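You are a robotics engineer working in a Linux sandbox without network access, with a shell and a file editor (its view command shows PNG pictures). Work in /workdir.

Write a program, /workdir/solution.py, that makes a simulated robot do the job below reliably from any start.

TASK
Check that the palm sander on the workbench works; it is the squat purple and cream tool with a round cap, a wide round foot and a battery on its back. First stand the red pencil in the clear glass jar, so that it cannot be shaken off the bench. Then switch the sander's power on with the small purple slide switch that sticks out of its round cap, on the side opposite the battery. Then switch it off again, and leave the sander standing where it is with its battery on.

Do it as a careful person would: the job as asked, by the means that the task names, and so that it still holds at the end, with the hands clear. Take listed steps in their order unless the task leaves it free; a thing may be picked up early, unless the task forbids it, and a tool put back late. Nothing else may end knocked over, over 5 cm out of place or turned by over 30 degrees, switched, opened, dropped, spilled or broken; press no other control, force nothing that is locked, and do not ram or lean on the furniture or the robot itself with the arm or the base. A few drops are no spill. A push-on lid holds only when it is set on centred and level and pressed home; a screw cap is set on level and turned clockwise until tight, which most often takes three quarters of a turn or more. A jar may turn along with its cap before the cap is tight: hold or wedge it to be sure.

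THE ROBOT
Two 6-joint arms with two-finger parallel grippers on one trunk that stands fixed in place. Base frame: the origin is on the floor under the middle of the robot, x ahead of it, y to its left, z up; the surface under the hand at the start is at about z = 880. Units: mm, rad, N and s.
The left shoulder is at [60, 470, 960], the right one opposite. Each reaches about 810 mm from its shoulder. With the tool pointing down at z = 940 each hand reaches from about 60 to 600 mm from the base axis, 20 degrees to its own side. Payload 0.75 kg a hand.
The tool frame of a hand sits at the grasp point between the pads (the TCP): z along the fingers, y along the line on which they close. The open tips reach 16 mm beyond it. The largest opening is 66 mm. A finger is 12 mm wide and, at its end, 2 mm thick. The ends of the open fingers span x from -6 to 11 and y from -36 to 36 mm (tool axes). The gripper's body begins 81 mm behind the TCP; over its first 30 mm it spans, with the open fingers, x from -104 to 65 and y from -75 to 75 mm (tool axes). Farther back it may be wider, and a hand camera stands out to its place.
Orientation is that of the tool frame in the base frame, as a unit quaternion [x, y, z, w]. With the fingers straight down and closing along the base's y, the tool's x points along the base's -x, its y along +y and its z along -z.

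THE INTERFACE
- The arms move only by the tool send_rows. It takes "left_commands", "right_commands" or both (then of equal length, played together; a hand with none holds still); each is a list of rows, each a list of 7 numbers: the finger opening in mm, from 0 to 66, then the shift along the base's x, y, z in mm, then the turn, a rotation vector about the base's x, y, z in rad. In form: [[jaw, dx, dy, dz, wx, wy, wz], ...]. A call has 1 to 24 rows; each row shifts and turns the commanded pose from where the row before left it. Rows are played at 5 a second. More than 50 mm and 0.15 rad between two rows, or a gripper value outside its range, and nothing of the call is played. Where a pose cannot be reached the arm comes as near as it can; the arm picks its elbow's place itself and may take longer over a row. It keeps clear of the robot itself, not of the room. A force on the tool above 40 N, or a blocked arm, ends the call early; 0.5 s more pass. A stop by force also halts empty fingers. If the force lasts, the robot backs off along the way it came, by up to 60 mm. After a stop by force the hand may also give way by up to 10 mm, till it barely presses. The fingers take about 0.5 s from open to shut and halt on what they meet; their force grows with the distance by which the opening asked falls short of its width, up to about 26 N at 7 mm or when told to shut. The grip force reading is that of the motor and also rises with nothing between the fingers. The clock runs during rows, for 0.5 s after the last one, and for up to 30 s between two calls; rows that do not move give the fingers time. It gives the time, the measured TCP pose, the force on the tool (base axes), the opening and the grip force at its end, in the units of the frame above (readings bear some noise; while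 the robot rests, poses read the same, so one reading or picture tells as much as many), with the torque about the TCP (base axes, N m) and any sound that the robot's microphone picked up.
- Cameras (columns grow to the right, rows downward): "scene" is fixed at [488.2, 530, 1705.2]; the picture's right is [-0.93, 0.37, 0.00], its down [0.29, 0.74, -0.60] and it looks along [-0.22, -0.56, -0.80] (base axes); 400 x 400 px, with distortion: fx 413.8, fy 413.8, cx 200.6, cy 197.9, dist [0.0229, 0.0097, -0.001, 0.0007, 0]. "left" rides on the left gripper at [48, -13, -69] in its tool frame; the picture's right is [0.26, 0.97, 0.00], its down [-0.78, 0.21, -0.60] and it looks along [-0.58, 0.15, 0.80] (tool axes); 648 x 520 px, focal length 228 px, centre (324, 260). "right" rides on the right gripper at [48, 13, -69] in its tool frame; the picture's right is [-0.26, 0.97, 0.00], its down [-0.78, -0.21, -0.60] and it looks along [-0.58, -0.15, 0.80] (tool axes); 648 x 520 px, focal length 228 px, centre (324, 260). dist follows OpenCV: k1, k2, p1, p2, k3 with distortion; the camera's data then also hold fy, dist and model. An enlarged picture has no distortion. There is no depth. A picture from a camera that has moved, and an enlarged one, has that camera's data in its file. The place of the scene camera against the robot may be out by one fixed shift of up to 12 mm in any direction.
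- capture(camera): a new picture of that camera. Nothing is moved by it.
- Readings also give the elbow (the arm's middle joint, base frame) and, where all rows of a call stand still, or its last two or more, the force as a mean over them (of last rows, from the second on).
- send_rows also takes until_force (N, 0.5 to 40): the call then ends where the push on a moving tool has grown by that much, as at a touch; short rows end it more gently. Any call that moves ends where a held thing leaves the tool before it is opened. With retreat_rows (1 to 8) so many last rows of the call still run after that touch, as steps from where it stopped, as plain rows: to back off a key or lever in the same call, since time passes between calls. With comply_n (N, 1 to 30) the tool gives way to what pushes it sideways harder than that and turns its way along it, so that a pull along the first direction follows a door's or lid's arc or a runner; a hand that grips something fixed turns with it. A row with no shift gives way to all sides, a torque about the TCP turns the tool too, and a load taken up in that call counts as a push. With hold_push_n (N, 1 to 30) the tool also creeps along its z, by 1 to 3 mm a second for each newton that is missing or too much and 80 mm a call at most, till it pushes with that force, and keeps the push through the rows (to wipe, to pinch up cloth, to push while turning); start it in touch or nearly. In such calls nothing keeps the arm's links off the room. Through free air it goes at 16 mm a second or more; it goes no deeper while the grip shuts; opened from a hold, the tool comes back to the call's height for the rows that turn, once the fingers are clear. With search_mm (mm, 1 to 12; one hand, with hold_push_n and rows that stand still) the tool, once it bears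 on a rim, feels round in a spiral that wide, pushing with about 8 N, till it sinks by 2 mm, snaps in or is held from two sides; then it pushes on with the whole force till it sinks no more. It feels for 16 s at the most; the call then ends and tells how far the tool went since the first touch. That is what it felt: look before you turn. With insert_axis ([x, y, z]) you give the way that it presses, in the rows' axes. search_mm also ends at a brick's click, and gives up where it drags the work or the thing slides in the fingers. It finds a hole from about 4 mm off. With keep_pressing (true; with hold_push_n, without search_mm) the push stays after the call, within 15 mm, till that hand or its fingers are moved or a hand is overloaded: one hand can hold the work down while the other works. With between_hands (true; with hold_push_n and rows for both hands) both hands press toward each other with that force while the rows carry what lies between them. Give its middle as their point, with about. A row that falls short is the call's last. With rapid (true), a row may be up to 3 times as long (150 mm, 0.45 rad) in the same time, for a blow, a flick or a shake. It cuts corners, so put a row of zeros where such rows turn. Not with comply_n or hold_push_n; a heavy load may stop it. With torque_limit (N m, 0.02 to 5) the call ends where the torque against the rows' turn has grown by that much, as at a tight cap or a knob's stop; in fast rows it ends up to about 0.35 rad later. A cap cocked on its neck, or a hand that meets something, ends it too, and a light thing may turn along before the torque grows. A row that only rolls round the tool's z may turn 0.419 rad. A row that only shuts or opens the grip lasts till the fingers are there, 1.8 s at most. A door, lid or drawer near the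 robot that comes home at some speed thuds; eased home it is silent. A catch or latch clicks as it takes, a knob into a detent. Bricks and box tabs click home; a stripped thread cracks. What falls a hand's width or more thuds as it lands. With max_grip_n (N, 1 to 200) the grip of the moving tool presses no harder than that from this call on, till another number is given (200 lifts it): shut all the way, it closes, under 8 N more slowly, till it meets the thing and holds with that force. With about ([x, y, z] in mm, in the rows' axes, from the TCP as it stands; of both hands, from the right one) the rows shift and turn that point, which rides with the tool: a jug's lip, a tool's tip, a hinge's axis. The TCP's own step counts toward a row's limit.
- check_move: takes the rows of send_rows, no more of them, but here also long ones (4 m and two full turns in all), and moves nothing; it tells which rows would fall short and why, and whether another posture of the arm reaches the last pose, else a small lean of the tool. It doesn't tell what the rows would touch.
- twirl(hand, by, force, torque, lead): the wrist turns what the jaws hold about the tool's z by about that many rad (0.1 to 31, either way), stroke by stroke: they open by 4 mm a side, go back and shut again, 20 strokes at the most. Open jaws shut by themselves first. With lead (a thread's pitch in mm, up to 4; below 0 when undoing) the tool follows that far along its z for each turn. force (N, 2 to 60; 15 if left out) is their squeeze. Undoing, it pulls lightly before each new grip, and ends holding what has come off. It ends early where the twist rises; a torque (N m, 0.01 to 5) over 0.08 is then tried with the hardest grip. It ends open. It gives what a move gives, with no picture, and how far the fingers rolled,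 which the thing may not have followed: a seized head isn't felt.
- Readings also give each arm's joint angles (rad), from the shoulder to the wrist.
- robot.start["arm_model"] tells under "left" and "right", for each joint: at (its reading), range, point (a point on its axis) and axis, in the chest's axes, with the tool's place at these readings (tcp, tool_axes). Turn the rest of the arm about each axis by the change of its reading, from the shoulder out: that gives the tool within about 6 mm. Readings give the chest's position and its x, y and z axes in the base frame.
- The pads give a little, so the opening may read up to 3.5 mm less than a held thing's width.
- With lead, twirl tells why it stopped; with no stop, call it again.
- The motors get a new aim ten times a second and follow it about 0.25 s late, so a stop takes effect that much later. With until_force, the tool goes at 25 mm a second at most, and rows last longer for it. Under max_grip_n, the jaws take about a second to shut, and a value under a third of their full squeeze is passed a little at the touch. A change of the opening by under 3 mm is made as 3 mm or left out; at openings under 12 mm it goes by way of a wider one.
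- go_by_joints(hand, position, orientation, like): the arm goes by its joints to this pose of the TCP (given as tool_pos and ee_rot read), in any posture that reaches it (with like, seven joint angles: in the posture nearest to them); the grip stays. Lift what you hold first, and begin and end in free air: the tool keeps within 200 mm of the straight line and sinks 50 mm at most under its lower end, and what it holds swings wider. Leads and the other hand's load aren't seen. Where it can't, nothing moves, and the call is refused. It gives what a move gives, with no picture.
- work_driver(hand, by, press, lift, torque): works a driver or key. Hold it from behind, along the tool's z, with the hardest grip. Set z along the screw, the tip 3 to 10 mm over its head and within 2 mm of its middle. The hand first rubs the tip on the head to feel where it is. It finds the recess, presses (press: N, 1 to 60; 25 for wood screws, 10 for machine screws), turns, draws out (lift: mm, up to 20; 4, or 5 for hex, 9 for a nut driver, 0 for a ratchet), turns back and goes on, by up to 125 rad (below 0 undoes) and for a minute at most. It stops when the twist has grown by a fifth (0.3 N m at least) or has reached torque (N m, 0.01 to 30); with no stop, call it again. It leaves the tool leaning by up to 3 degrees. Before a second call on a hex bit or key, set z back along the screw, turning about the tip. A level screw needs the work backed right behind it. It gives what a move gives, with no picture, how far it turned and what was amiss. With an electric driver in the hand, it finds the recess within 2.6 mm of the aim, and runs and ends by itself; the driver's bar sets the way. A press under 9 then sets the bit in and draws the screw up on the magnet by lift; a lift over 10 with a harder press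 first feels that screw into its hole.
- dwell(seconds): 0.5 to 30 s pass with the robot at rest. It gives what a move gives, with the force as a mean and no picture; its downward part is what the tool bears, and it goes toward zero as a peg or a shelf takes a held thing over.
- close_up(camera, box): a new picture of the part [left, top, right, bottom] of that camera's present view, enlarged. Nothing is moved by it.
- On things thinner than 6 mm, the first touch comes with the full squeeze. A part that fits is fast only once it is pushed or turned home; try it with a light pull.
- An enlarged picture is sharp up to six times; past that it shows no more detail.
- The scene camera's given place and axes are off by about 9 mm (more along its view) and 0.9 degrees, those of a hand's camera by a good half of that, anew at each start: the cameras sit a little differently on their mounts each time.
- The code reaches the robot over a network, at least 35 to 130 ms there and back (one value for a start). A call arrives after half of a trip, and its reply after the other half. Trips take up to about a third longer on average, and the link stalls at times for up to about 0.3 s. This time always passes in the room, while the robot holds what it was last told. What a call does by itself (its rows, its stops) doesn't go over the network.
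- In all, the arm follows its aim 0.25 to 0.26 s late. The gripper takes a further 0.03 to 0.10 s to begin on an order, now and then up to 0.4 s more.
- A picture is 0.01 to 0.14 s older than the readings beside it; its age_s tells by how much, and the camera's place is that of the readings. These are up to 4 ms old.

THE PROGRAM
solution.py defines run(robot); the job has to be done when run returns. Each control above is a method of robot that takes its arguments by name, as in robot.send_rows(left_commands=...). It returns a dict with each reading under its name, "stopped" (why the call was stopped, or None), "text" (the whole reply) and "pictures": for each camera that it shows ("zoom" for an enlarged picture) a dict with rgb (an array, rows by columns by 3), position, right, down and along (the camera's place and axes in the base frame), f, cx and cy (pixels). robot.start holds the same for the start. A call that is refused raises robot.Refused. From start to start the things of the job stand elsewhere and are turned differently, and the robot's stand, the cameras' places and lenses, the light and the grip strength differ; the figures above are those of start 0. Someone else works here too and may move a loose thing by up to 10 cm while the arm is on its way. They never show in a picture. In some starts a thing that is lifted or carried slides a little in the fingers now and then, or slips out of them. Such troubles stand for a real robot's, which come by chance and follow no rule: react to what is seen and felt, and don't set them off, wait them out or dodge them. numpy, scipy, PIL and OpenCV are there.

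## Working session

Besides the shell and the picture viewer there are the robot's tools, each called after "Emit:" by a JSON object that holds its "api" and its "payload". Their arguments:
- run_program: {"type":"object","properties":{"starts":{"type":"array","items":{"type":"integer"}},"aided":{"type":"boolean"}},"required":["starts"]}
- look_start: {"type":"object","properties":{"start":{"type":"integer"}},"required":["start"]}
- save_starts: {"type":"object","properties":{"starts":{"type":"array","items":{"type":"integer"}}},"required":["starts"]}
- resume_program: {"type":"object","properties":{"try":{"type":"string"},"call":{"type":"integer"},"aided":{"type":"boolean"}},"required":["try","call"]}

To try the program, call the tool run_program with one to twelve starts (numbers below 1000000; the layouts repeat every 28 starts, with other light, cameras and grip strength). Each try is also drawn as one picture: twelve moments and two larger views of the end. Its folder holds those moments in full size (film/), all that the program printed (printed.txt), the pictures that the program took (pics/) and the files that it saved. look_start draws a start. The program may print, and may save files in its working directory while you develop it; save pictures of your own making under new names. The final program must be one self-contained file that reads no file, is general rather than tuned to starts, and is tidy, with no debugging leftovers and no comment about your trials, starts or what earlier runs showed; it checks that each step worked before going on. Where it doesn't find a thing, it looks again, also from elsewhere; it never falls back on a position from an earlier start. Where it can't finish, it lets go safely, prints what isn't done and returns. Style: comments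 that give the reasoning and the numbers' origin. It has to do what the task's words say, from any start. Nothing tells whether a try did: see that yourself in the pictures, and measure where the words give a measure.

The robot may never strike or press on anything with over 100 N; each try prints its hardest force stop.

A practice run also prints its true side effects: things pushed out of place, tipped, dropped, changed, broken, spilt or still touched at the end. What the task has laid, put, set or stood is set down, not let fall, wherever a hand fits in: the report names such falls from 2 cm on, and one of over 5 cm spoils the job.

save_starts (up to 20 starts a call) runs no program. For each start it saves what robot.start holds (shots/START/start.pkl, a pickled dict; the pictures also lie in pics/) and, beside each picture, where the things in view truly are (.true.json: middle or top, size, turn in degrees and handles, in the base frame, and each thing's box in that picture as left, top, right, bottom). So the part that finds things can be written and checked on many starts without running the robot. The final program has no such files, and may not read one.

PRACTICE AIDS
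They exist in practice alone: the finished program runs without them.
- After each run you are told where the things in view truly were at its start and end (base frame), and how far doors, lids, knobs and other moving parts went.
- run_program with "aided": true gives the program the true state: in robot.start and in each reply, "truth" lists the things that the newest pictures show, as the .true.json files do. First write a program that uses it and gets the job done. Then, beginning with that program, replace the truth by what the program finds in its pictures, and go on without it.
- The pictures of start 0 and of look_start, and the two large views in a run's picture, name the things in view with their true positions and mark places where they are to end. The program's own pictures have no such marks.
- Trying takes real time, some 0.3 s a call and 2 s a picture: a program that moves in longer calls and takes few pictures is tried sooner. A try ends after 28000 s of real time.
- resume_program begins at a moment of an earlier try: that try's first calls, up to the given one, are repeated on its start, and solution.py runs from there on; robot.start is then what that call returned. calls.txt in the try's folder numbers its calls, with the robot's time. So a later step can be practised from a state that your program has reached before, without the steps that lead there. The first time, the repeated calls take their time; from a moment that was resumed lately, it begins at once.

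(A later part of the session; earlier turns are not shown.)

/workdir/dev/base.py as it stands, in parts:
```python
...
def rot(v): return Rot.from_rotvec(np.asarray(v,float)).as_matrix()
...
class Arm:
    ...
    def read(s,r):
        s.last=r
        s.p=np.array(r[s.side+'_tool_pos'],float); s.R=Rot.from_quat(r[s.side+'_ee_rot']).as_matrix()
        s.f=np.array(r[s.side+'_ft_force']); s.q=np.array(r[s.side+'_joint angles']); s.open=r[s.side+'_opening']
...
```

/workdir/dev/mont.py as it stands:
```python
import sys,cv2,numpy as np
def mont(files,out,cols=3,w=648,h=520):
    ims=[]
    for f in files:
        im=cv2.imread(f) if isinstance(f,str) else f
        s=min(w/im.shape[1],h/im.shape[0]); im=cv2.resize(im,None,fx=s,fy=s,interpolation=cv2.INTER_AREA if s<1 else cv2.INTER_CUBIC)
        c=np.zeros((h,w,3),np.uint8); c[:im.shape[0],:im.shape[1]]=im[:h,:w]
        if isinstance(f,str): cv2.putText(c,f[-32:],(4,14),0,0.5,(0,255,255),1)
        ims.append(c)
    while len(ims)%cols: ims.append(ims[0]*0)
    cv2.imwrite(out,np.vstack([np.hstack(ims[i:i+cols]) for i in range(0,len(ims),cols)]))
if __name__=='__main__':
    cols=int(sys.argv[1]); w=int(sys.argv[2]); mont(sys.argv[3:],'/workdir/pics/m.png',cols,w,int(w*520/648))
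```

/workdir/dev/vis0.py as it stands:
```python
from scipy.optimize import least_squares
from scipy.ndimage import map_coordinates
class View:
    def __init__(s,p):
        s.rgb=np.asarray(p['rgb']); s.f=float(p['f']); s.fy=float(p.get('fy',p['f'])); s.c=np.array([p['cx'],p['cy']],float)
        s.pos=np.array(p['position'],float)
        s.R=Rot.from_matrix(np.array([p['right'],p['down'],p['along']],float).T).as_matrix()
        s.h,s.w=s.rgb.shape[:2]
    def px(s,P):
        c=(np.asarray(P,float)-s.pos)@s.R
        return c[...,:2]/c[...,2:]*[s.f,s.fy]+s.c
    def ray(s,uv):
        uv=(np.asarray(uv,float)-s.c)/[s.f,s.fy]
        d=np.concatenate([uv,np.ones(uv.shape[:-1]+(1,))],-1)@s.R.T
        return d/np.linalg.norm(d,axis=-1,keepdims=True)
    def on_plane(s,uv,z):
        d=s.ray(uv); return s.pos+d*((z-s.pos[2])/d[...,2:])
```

View /workdir/pics/m.png

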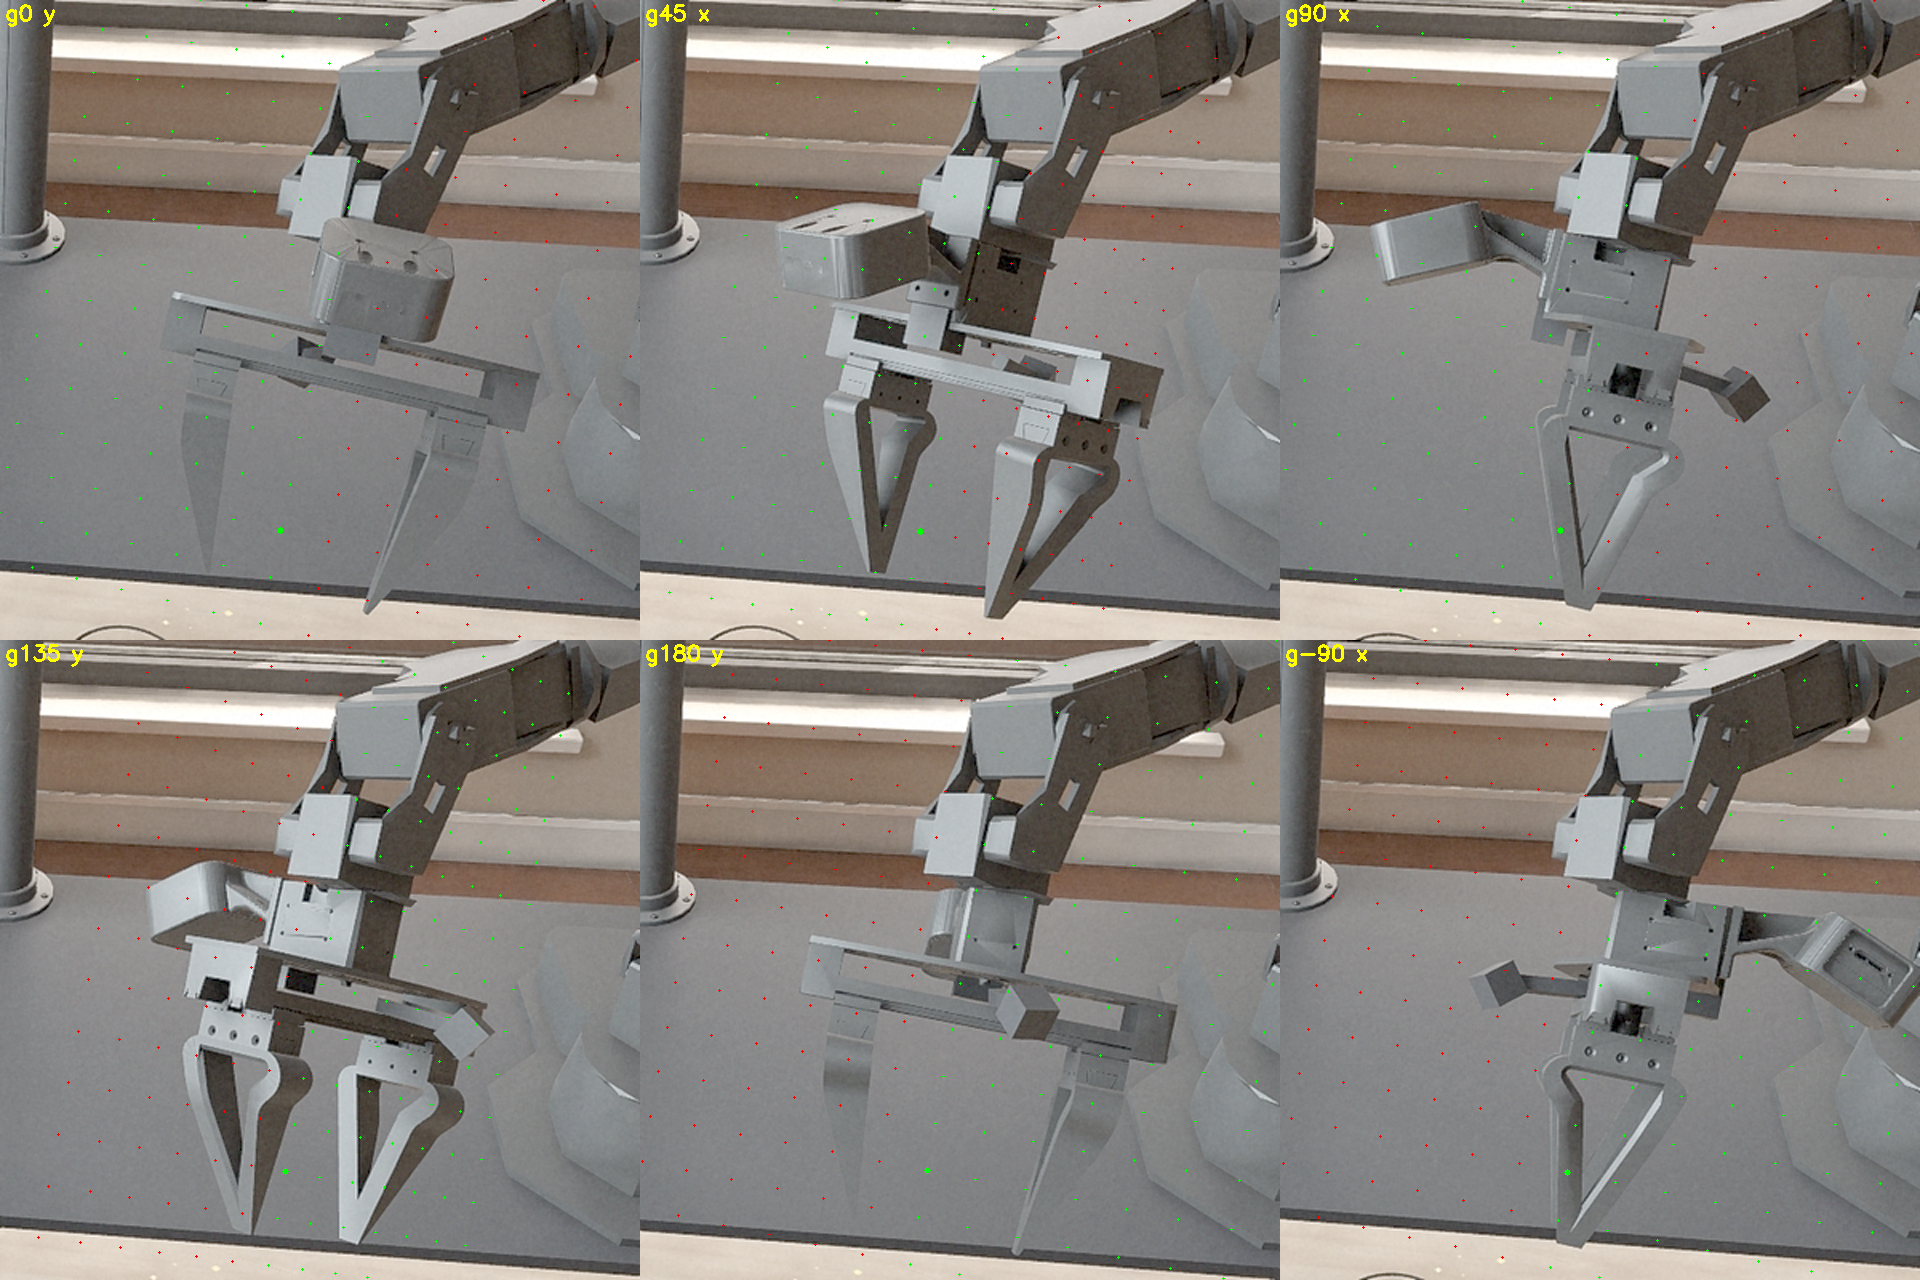

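View /workdir/pics/m2.png

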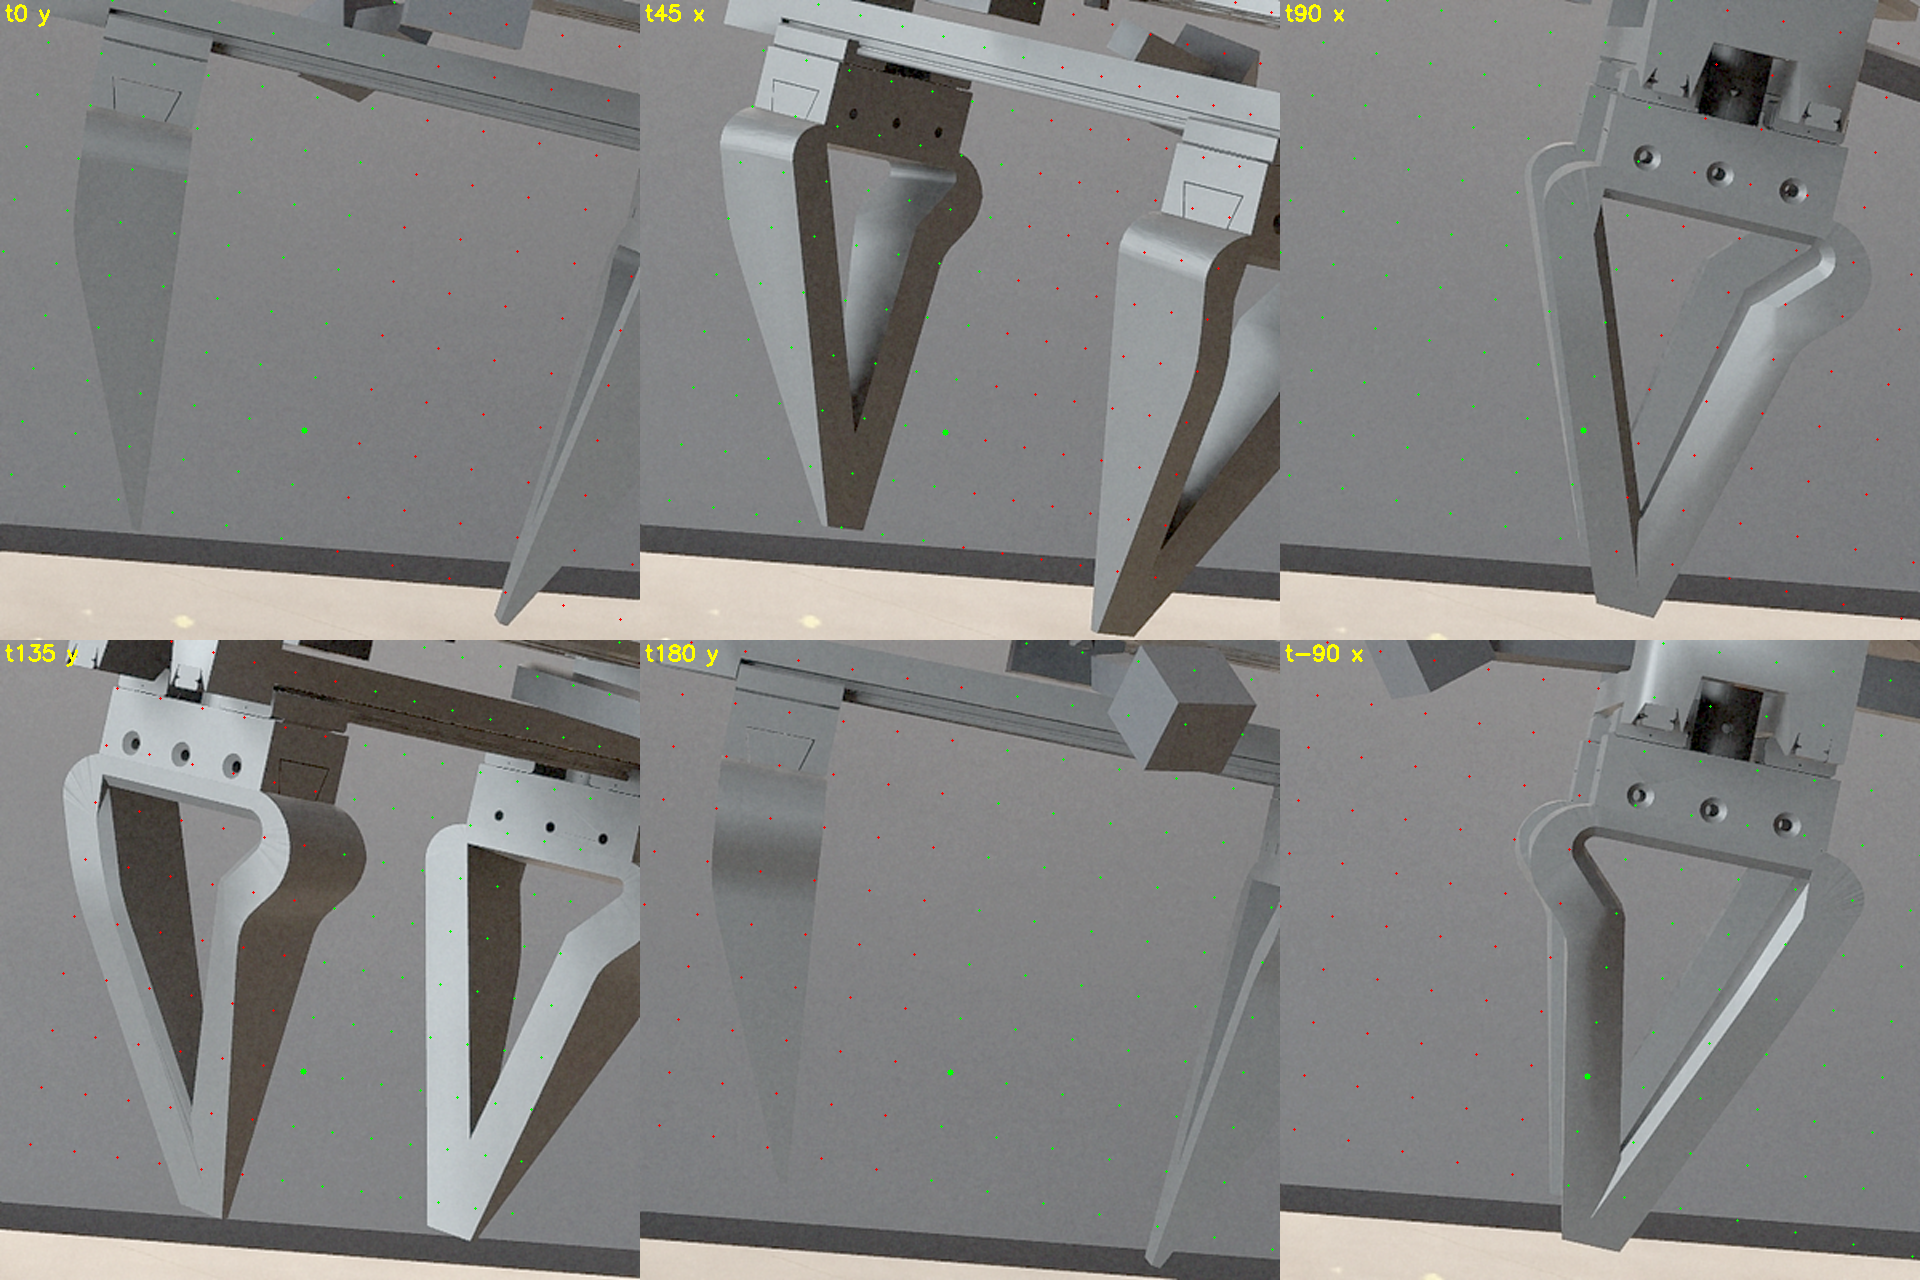

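View /workdir/pics/m3.png

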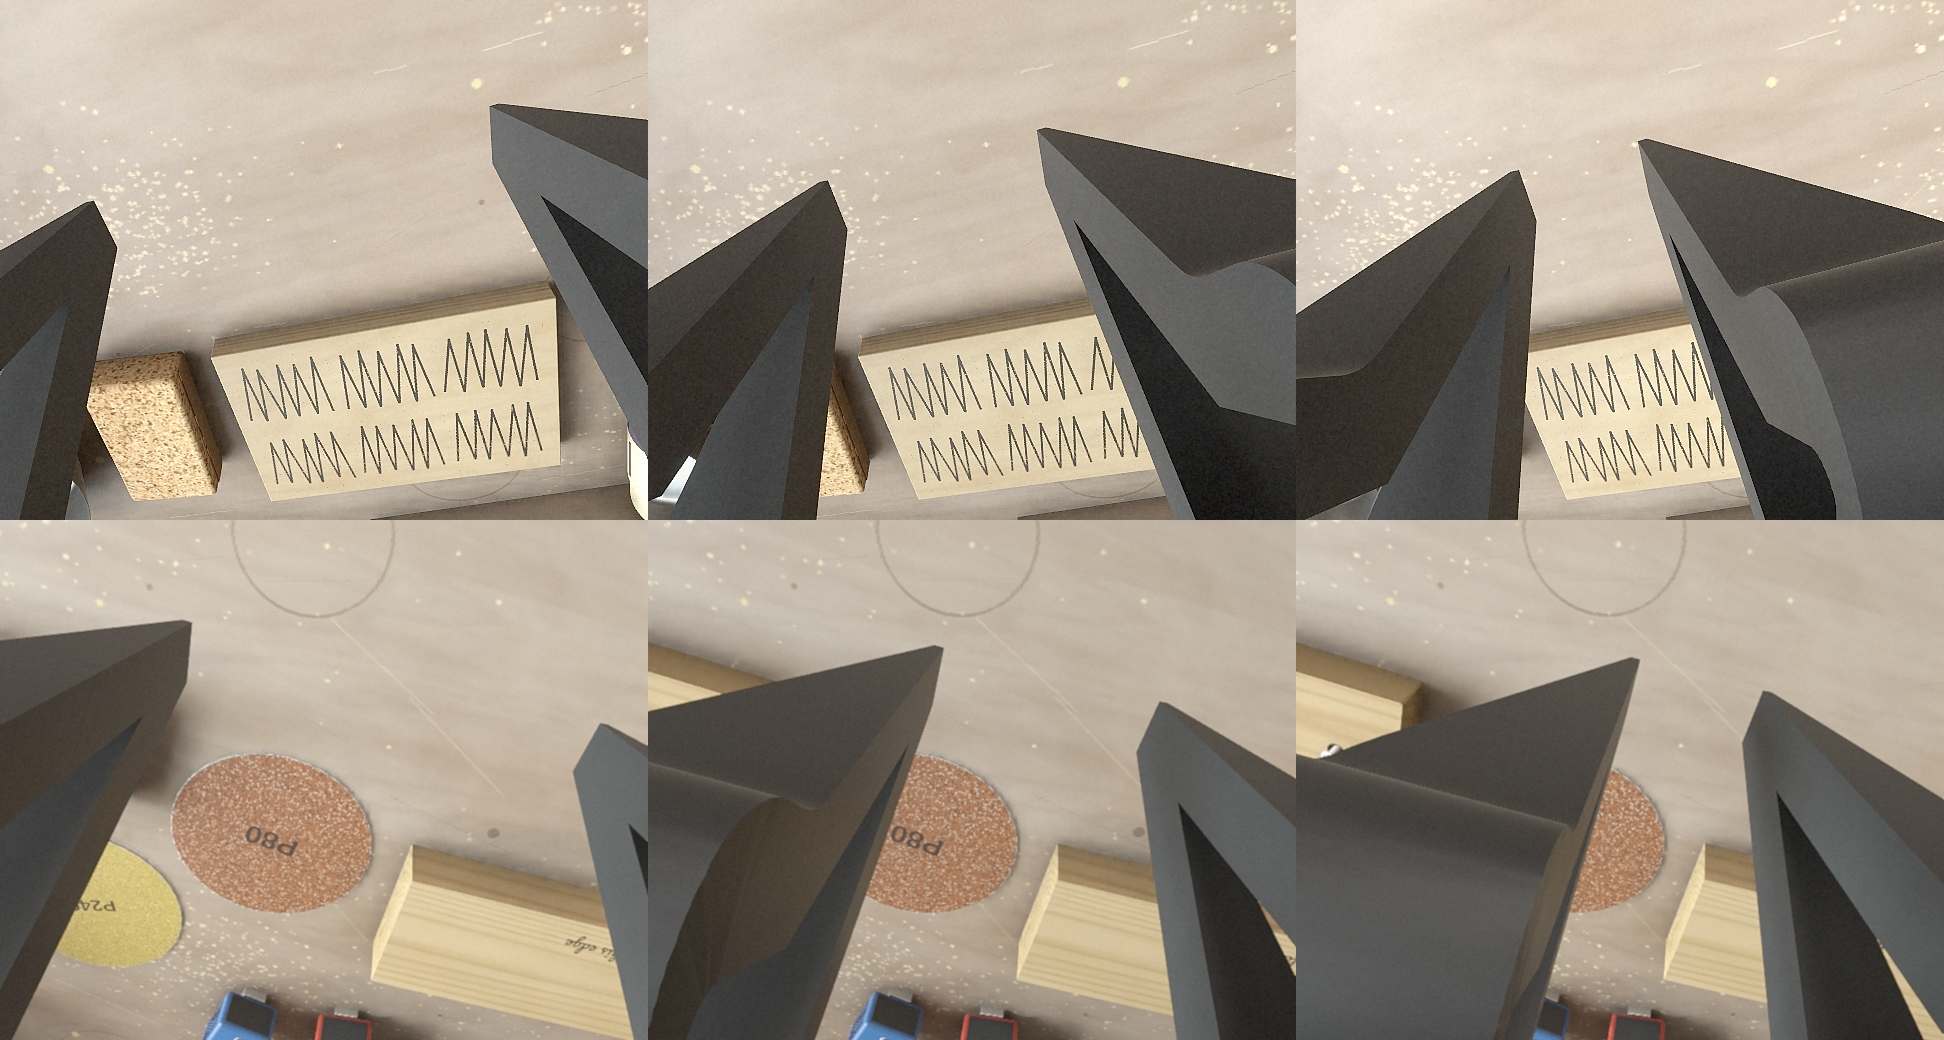

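```bash
cd /workdir/dev; cat > fit_finger.py <<'E'
exec(open('base.py').read()); exec(open('vis0.py').read())
from mont import mont
m=dict(xa=8.,xb=-2.,y0=0.,t=1.5,xa2=17.,xb2=-12.,y1=2.,t2=13.,t3=13.,zb=16.)
def finger(m,op,sg):
    h=op/2
    P=np.array([[m['xa'],h+m['y0'],16],[m['xb'],h+m['y0'],m['zb']],[m['xa'],h+m['y0']+m['t'],16],[m['xb'],h+m['y0']+m['t'],m['zb']],
      [m['xa2'],h+m['y1'],-20],[m['xb2'],h+m['y1'],-20],[m['xa2'],h+m['t2'],-20],[m['xb2'],h+m['t3'],-20]])
    return P*[1,sg,1]
def nominal(side):
    s=1 if side=='left' else -1
    al=np.array([-48,13*s,69.])/np.linalg.norm([48,13,69]); 
    return s
def intool(p,r,side):
    v=View(p); R=Rot.from_quat(r[side+'_ee_rot']).as_matrix(); v.pos=R.T@(v.pos-r[side+'_tool_pos']); v.R=R.T@v.R; return v
def mv(x,P): return (P-[0,0,16])@rot(x[3:]).T+[0,0,16]+x[:3]
def samples(v,x,m,op):
    out=[]
    for sg in(1,-1):
        P=finger(m,op,sg); uv=v.px(mv(x,P)); idx=cv2.convexHull(uv.astype(np.float32),returnPoints=False)[:,0]
        for a,b in zip(idx,np.roll(idx,-1)):
            if min(a,b)>=4: continue
            e=uv[b]-uv[a]; l=np.linalg.norm(e); n=np.array([e[1],-e[0]])/l; n*=np.sign(n@(uv[a]-uv.mean(0)))
            t=np.arange(1.5,l-1,2 if max(a,b)<4 else 4)/l
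            for tt in t:
                p=uv[a]+e*tt; z=P[a,2]+(P[b,2]-P[a,2])*tt
                if z>-10 and 4<p[0]<v.w-5 and 4<p[1]<v.h-5: out.append((sg,a,b,tt,*p,*n))
    return np.array(out)
def measure(v,S,rng):
    if not hasattr(v,'G'): v.G=cv2.GaussianBlur(v.rgb[...,0].astype(np.float32),(0,0),0.7)
    p=S[:,4:6]; n=S[:,6:8]; s=np.arange(-rng-3,rng+3.01,0.5); q=p[:,None]+s[None,:,None]*n[:,None]
    G=map_coordinates(v.G,[q[...,1],q[...,0]],order=1,mode='nearest'); d=G[:,7:-5]-G[:,5:-7]; c=s[6:-6]
    sc=d*(G[:,:-12]<90)*(G[:,12:]>110)*np.exp(-.5*(c/rng)**2)
    j=np.clip(sc.argmax(1),1,len(c)-2); r=np.arange(len(j)); ok=sc[r,j]>10
    a,b,cc=d[r,j-1],d[r,j],d[r,j+1]; off=c[j]+0.5*np.clip(0.5*(a-cc)/np.minimum(a-2*b+cc,-1e-6),-1,1)
    M=S.copy(); M[:,4:6]+=off[:,None]*n; return M[ok]
def resid(v,x,m,op,M):
    uv={sg:v.px(mv(x,finger(m,op,sg))) for sg in(1,-1)}; U=np.stack([uv[-1],uv[1]]); k=(M[:,0]>0).astype(int)
    a=U[k,M[:,1].astype(int)]; b=U[k,M[:,2].astype(int)]; e=b-a; n=np.c_[e[:,1],-e[:,0]]/np.linalg.norm(e,axis=1)[:,None]
    return np.sum((a-M[:,4:6])*n,1)
if __name__=='__main__':
    V=[]
    for tag,k,r in pickle.load(open('../runs/006_start12/log.pkl','rb')):
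        if k=='move': last=r
        if k in('left','right'): V.append((int(k=='left'),intool(r['pictures']['zoom'],last,k),last[k+'_opening'])); print(k,V[-1][1].pos,np.round(V[-1][1].R.T,3).tolist(),V[-1][2])
    g=2
    for s in range(0,28):
        d=pickle.load(open(f'../shots/{s}/start.pkl','rb'))
        for k in('left','right'):
            v=intool(d['pictures'][k],d,k)
            if s<6: print(s,k,v.pos,v.f,v.R[:,2]*100,[a for a in d['pictures'][k]])
            V.append((g,v,d[k+'_opening'])); g+=1
    X=np.zeros((g,6)); keys=list(m); m0=np.array([m[k] for k in keys]); W=np.array([1/3,1/3,1/3,150,150,150])
    for rng in (20,14,8,5,3,2):
        Ms=[measure(v,samples(v,X[i],m,op),rng*v.f/228 if rng>4 else rng) for i,v,op in V]
        def f(x):
            mm=dict(zip(keys,x[:len(keys)])); XX=x[len(keys):].reshape(-1,6)
            return np.concatenate([resid(v,XX[i],mm,op,M) for (i,v,op),M in zip(V,Ms)]+[(XX*W).ravel(),(x[:len(keys)]-m0)*.2])
        from scipy.sparse import lil_matrix
        x=np.r_[[m[k] for k in keys],X.ravel()]; sp=lil_matrix((len(f(x)),len(x))); o=0
        for (i,v,op),M in zip(V,Ms):
            sp[o:o+len(M),:len(keys)]=1; sp[o:o+len(M),len(keys)+6*i:len(keys)+6*i+6]=1; o+=len(M)
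        for j in range(6*g): sp[o+j,len(keys)+j]=1
        for j in range(len(keys)): sp[o+6*g+j,j]=1
        s=least_squares(f,x,jac_sparsity=sp,loss='soft_l1',f_scale=max(.5,rng/8),x_scale=np.r_[np.ones(len(keys)),np.tile([1,1,1,.02,.02,.02],g)],max_nfev=30)
        m=dict(zip(keys,s.x)); X=s.x[len(keys):].reshape(-1,6); print({k:round(float(a),2) for k,a in m.items()},np.median(np.abs(s.fun)))
    print(X[:,:3].mean(0),X[:,:3].std(0),np.degrees(X[:,3:].mean(0)),np.degrees(X[:,3:].std(0))); print(np.c_[X[:12,:3],np.degrees(X[:12,3:])])
    ims=[]
    for (i,v,op),M in list(zip(V,Ms))[:12]:
        im=v.rgb[...,::-1].copy()
        for u in samples(v,X[i],m,op)[:,4:6]: cv2.circle(im,tuple(np.round(u).astype(int)),1,(0,255,0),-1)
        ims.append(im); print(i,op,len(M),np.sqrt(np.mean(resid(v,X[i],m,op,M)**2)))
    mont([ims[i] for i in (0,3,4,5,8,11)],'../pics/m.png',3)
E
time python3 fit_finger.py
```

```text
right [ 48.88  11.92 -68.68] [[-0.254, 0.967, -0.001], [-0.777, -0.205, -0.595], [-0.576, -0.15, 0.803]] 66.0
right [ 48.8   11.92 -68.58] [[-0.255, 0.967, -0.001], [-0.776, -0.205, -0.597], [-0.577, -0.151, 0.802]] 50.1
right [ 48.84  12.04 -68.51] [[-0.255, 0.967, -0.0], [-0.775, -0.204, -0.597], [-0.578, -0.152, 0.802]] 35.1
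right [ 48.84  12.04 -68.51] [[-0.255, 0.967, -0.0], [-0.776, -0.204, -0.597], [-0.578, -0.152, 0.802]] 20.1
right [ 48.84  12.04 -68.51] [[-0.255, 0.967, -0.0], [-0.775, -0.204, -0.598], [-0.578, -0.152, 0.802]] 8.1
left [ 47.95 -13.92 -68.06] [[0.258, 0.966, -0.002], [-0.775, 0.206, -0.597], [-0.576, 0.156, 0.802]] 66.0
left [ 48.11 -13.95 -68.02] [[0.257, 0.966, 0.0], [-0.775, 0.206, -0.597], [-0.577, 0.153, 0.802]] 50.1
left [ 48.01 -14.15 -67.91] [[0.257, 0.966, -0.002], [-0.775, 0.205, -0.597], [-0.577, 0.155, 0.802]] 35.1
left [ 48.21 -14.11 -67.94] [[0.257, 0.966, -0.001], [-0.776, 0.206, -0.597], [-0.576, 0.155, 0.802]] 20.1
left [ 48.01 -13.95 -67.72] [[0.257, 0.966, -0.001], [-0.776, 0.206, -0.596], [-0.576, 0.154, 0.803]] 8.1
0 left [ 46.75 -13.78 -68.1 ] 228.3 [-57.85  15.31  80.12] ['position', 'right', 'down', 'along', 'f', 'cx', 'cy', 'age_s', 'rgb']
0 right [ 47.47  11.01 -68.62] 228.3 [-57.74 -15.16  80.23] ['position', 'right', 'down', 'along', 'f', 'cx', 'cy', 'age_s', 'rgb']
1 left [ 51.57 -13.54 -66.43] 228.3 [-57.67  15.3   80.25] ['position', 'right', 'down', 'along', 'f', 'cx', 'cy', 'age_s', 'rgb']
1 right [ 48.67  13.29 -68.59] 228.3 [-57.6  -15.51  80.26] ['position', 'right', 'down', 'along', 'f', 'cx', 'cy', 'age_s', 'rgb']
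2 left [ 46.71 -12.8  -68.12] 228.3 [-57.61  15.23  80.31] ['position', 'right', 'down', 'along', 'f', 'cx', 'cy', 'age_s', 'rgb']
2 right [ 46.98  11.75 -68.71] 228.3 [-57.57 -15.32  80.32] ['position', 'right', 'down', 'along', 'f', 'cx', 'cy', 'age_s', 'rgb']
3 left [ 46.82 -12.13 -68.4 ] 228.3 [-57.78  15.17  80.19] ['position', 'right', 'down', 'along', 'f', 'cx', 'cy', 'age_s', 'rgb']
3 right [ 46.76  12.77 -68.7 ] 228.3 [-57.72 -15.45  80.19] ['position', 'right', 'down', 'along', 'f', 'cx', 'cy', 'age_s', 'rgb']
4 left [ 46.69 -12.23 -68.5 ] 228.3 [-57.39  15.34  80.44] ['position', 'right', 'down', 'along', 'f', 'cx', 'cy', 'age_s', 'rgb']
4 right [ 47.11  12.15 -68.62] 228.3 [-57.59 -15.29  80.31] ['position', 'right', 'down', 'along', 'f', 'cx', 'cy', 'age_s', 'rgb']
5 left [ 49.11 -12.96 -67.91] 228.3 [-57.6   15.29  80.3 ] ['position', 'right', 'down', 'along', 'f', 'cx', 'cy', 'age_s', 'rgb']
5 right [ 49.25  13.21 -68.74] 228.3 [-57.72 -15.22  80.23] ['position', 'right', 'down', 'along', 'f', 'cx', 'cy', 'age_s', 'rgb']
{'xa': 7.09, 'xb': -1.96, 'y0': -0.14, 't': 3.32, 'xa2': 15.27, 'xb2': -15.43, 'y1': 3.34, 't2': 16.3, 't3': 13.0, 'zb': 14.57} 0.4283500408675396
{'xa': 7.73, 'xb': -2.07, 'y0': -0.12, 't': 2.0, 'xa2': 15.04, 'xb2': -14.92, 'y1': 3.34, 't2': 17.47, 't3': 13.0, 'zb': 15.88} 0.27098460461828644
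{'xa': 7.82, 'xb': -2.11, 'y0': -0.11, 't': 1.68, 'xa2': 14.97, 'xb2': -14.73, 'y1': 3.34, 't2': 17.67, 't3': 13.0, 'zb': 15.89} 0.21720509368220542
{'xa': 7.95, 'xb': -1.97, 'y0': -0.11, 't': 1.65, 'xa2': 15.1, 'xb2': -14.56, 'y1': 3.34, 't2': 17.73, 't3': 13.0, 'zb': 15.89} 0.19774078316308863
{'xa': 7.96, 'xb': -1.96, 'y0': -0.12, 't': 1.64, 'xa2': 15.11, 'xb2': -14.52, 'y1': 3.33, 't2': 17.68, 't3': 13.0, 'zb': 15.9} 0.18723775310958712
{'xa': 7.96, 'xb': -1.96, 'y0': -0.12, 't': 1.64, 'xa2': 15.11, 'xb2': -14.49, 'y1': 3.33, 't2': 17.68, 't3': 13.0, 'zb': 15.9} 0.17840608808163416
[-0.28  0.25  2.46] [3.68 3.54 7.21] [-0.06 -0.04 -0.43] [0.3  0.35 1.76]
[[-2.15  0.71  6.4  -0.35 -0.4  -0.06]
 [ 0.65  3.71  3.56 -0.68 -0.05 -0.55]
 [ 3.58 -5.39 -2.17  0.17  0.22  0.07]
 [ 2.85 -2.3   3.53 -0.05  0.03  0.08]
 [ 2.96 -3.54  4.57  0.    0.15 -7.05]
 [ 1.15 -1.85 -0.91 -0.45 -0.05  0.37]
 [ 5.76 -1.52 -3.64  0.06  0.35 -0.14]
 [-3.85  2.11 -1.19 -0.09  0.33 -0.08]
 [-5.44  3.39  3.76  0.06 -0.35 -0.37]
 [-0.15 -3.75 -1.93 -0.13  0.5   0.39]
 [ 4.91 -1.4  -3.04  0.1   0.7  -0.23]
 [ 6.93 -5.83 -5.69 -0.01 -1.34 -4.38]]
0 66.0 184 0.842848748373239
0 50.1 209 0.39988228354953975
0 35.1 206 0.3071121928111629
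0 20.1 165 0.3299751391491855
0 8.1 193 0.401747363853956
1 66.0 177 1.2359541090305366
1 50.1 205 0.583228479107394
1 35.1 212 0.6864088619642119
1 20.1 218 0.535364134437224
1 8.1 160 0.5624805945538609
2 66.0 86 0.28317217395344585
3 66.0 45 0.18550401817149523
real	0m22.215s
user	0m20.463s
sys	0m0.371s
```

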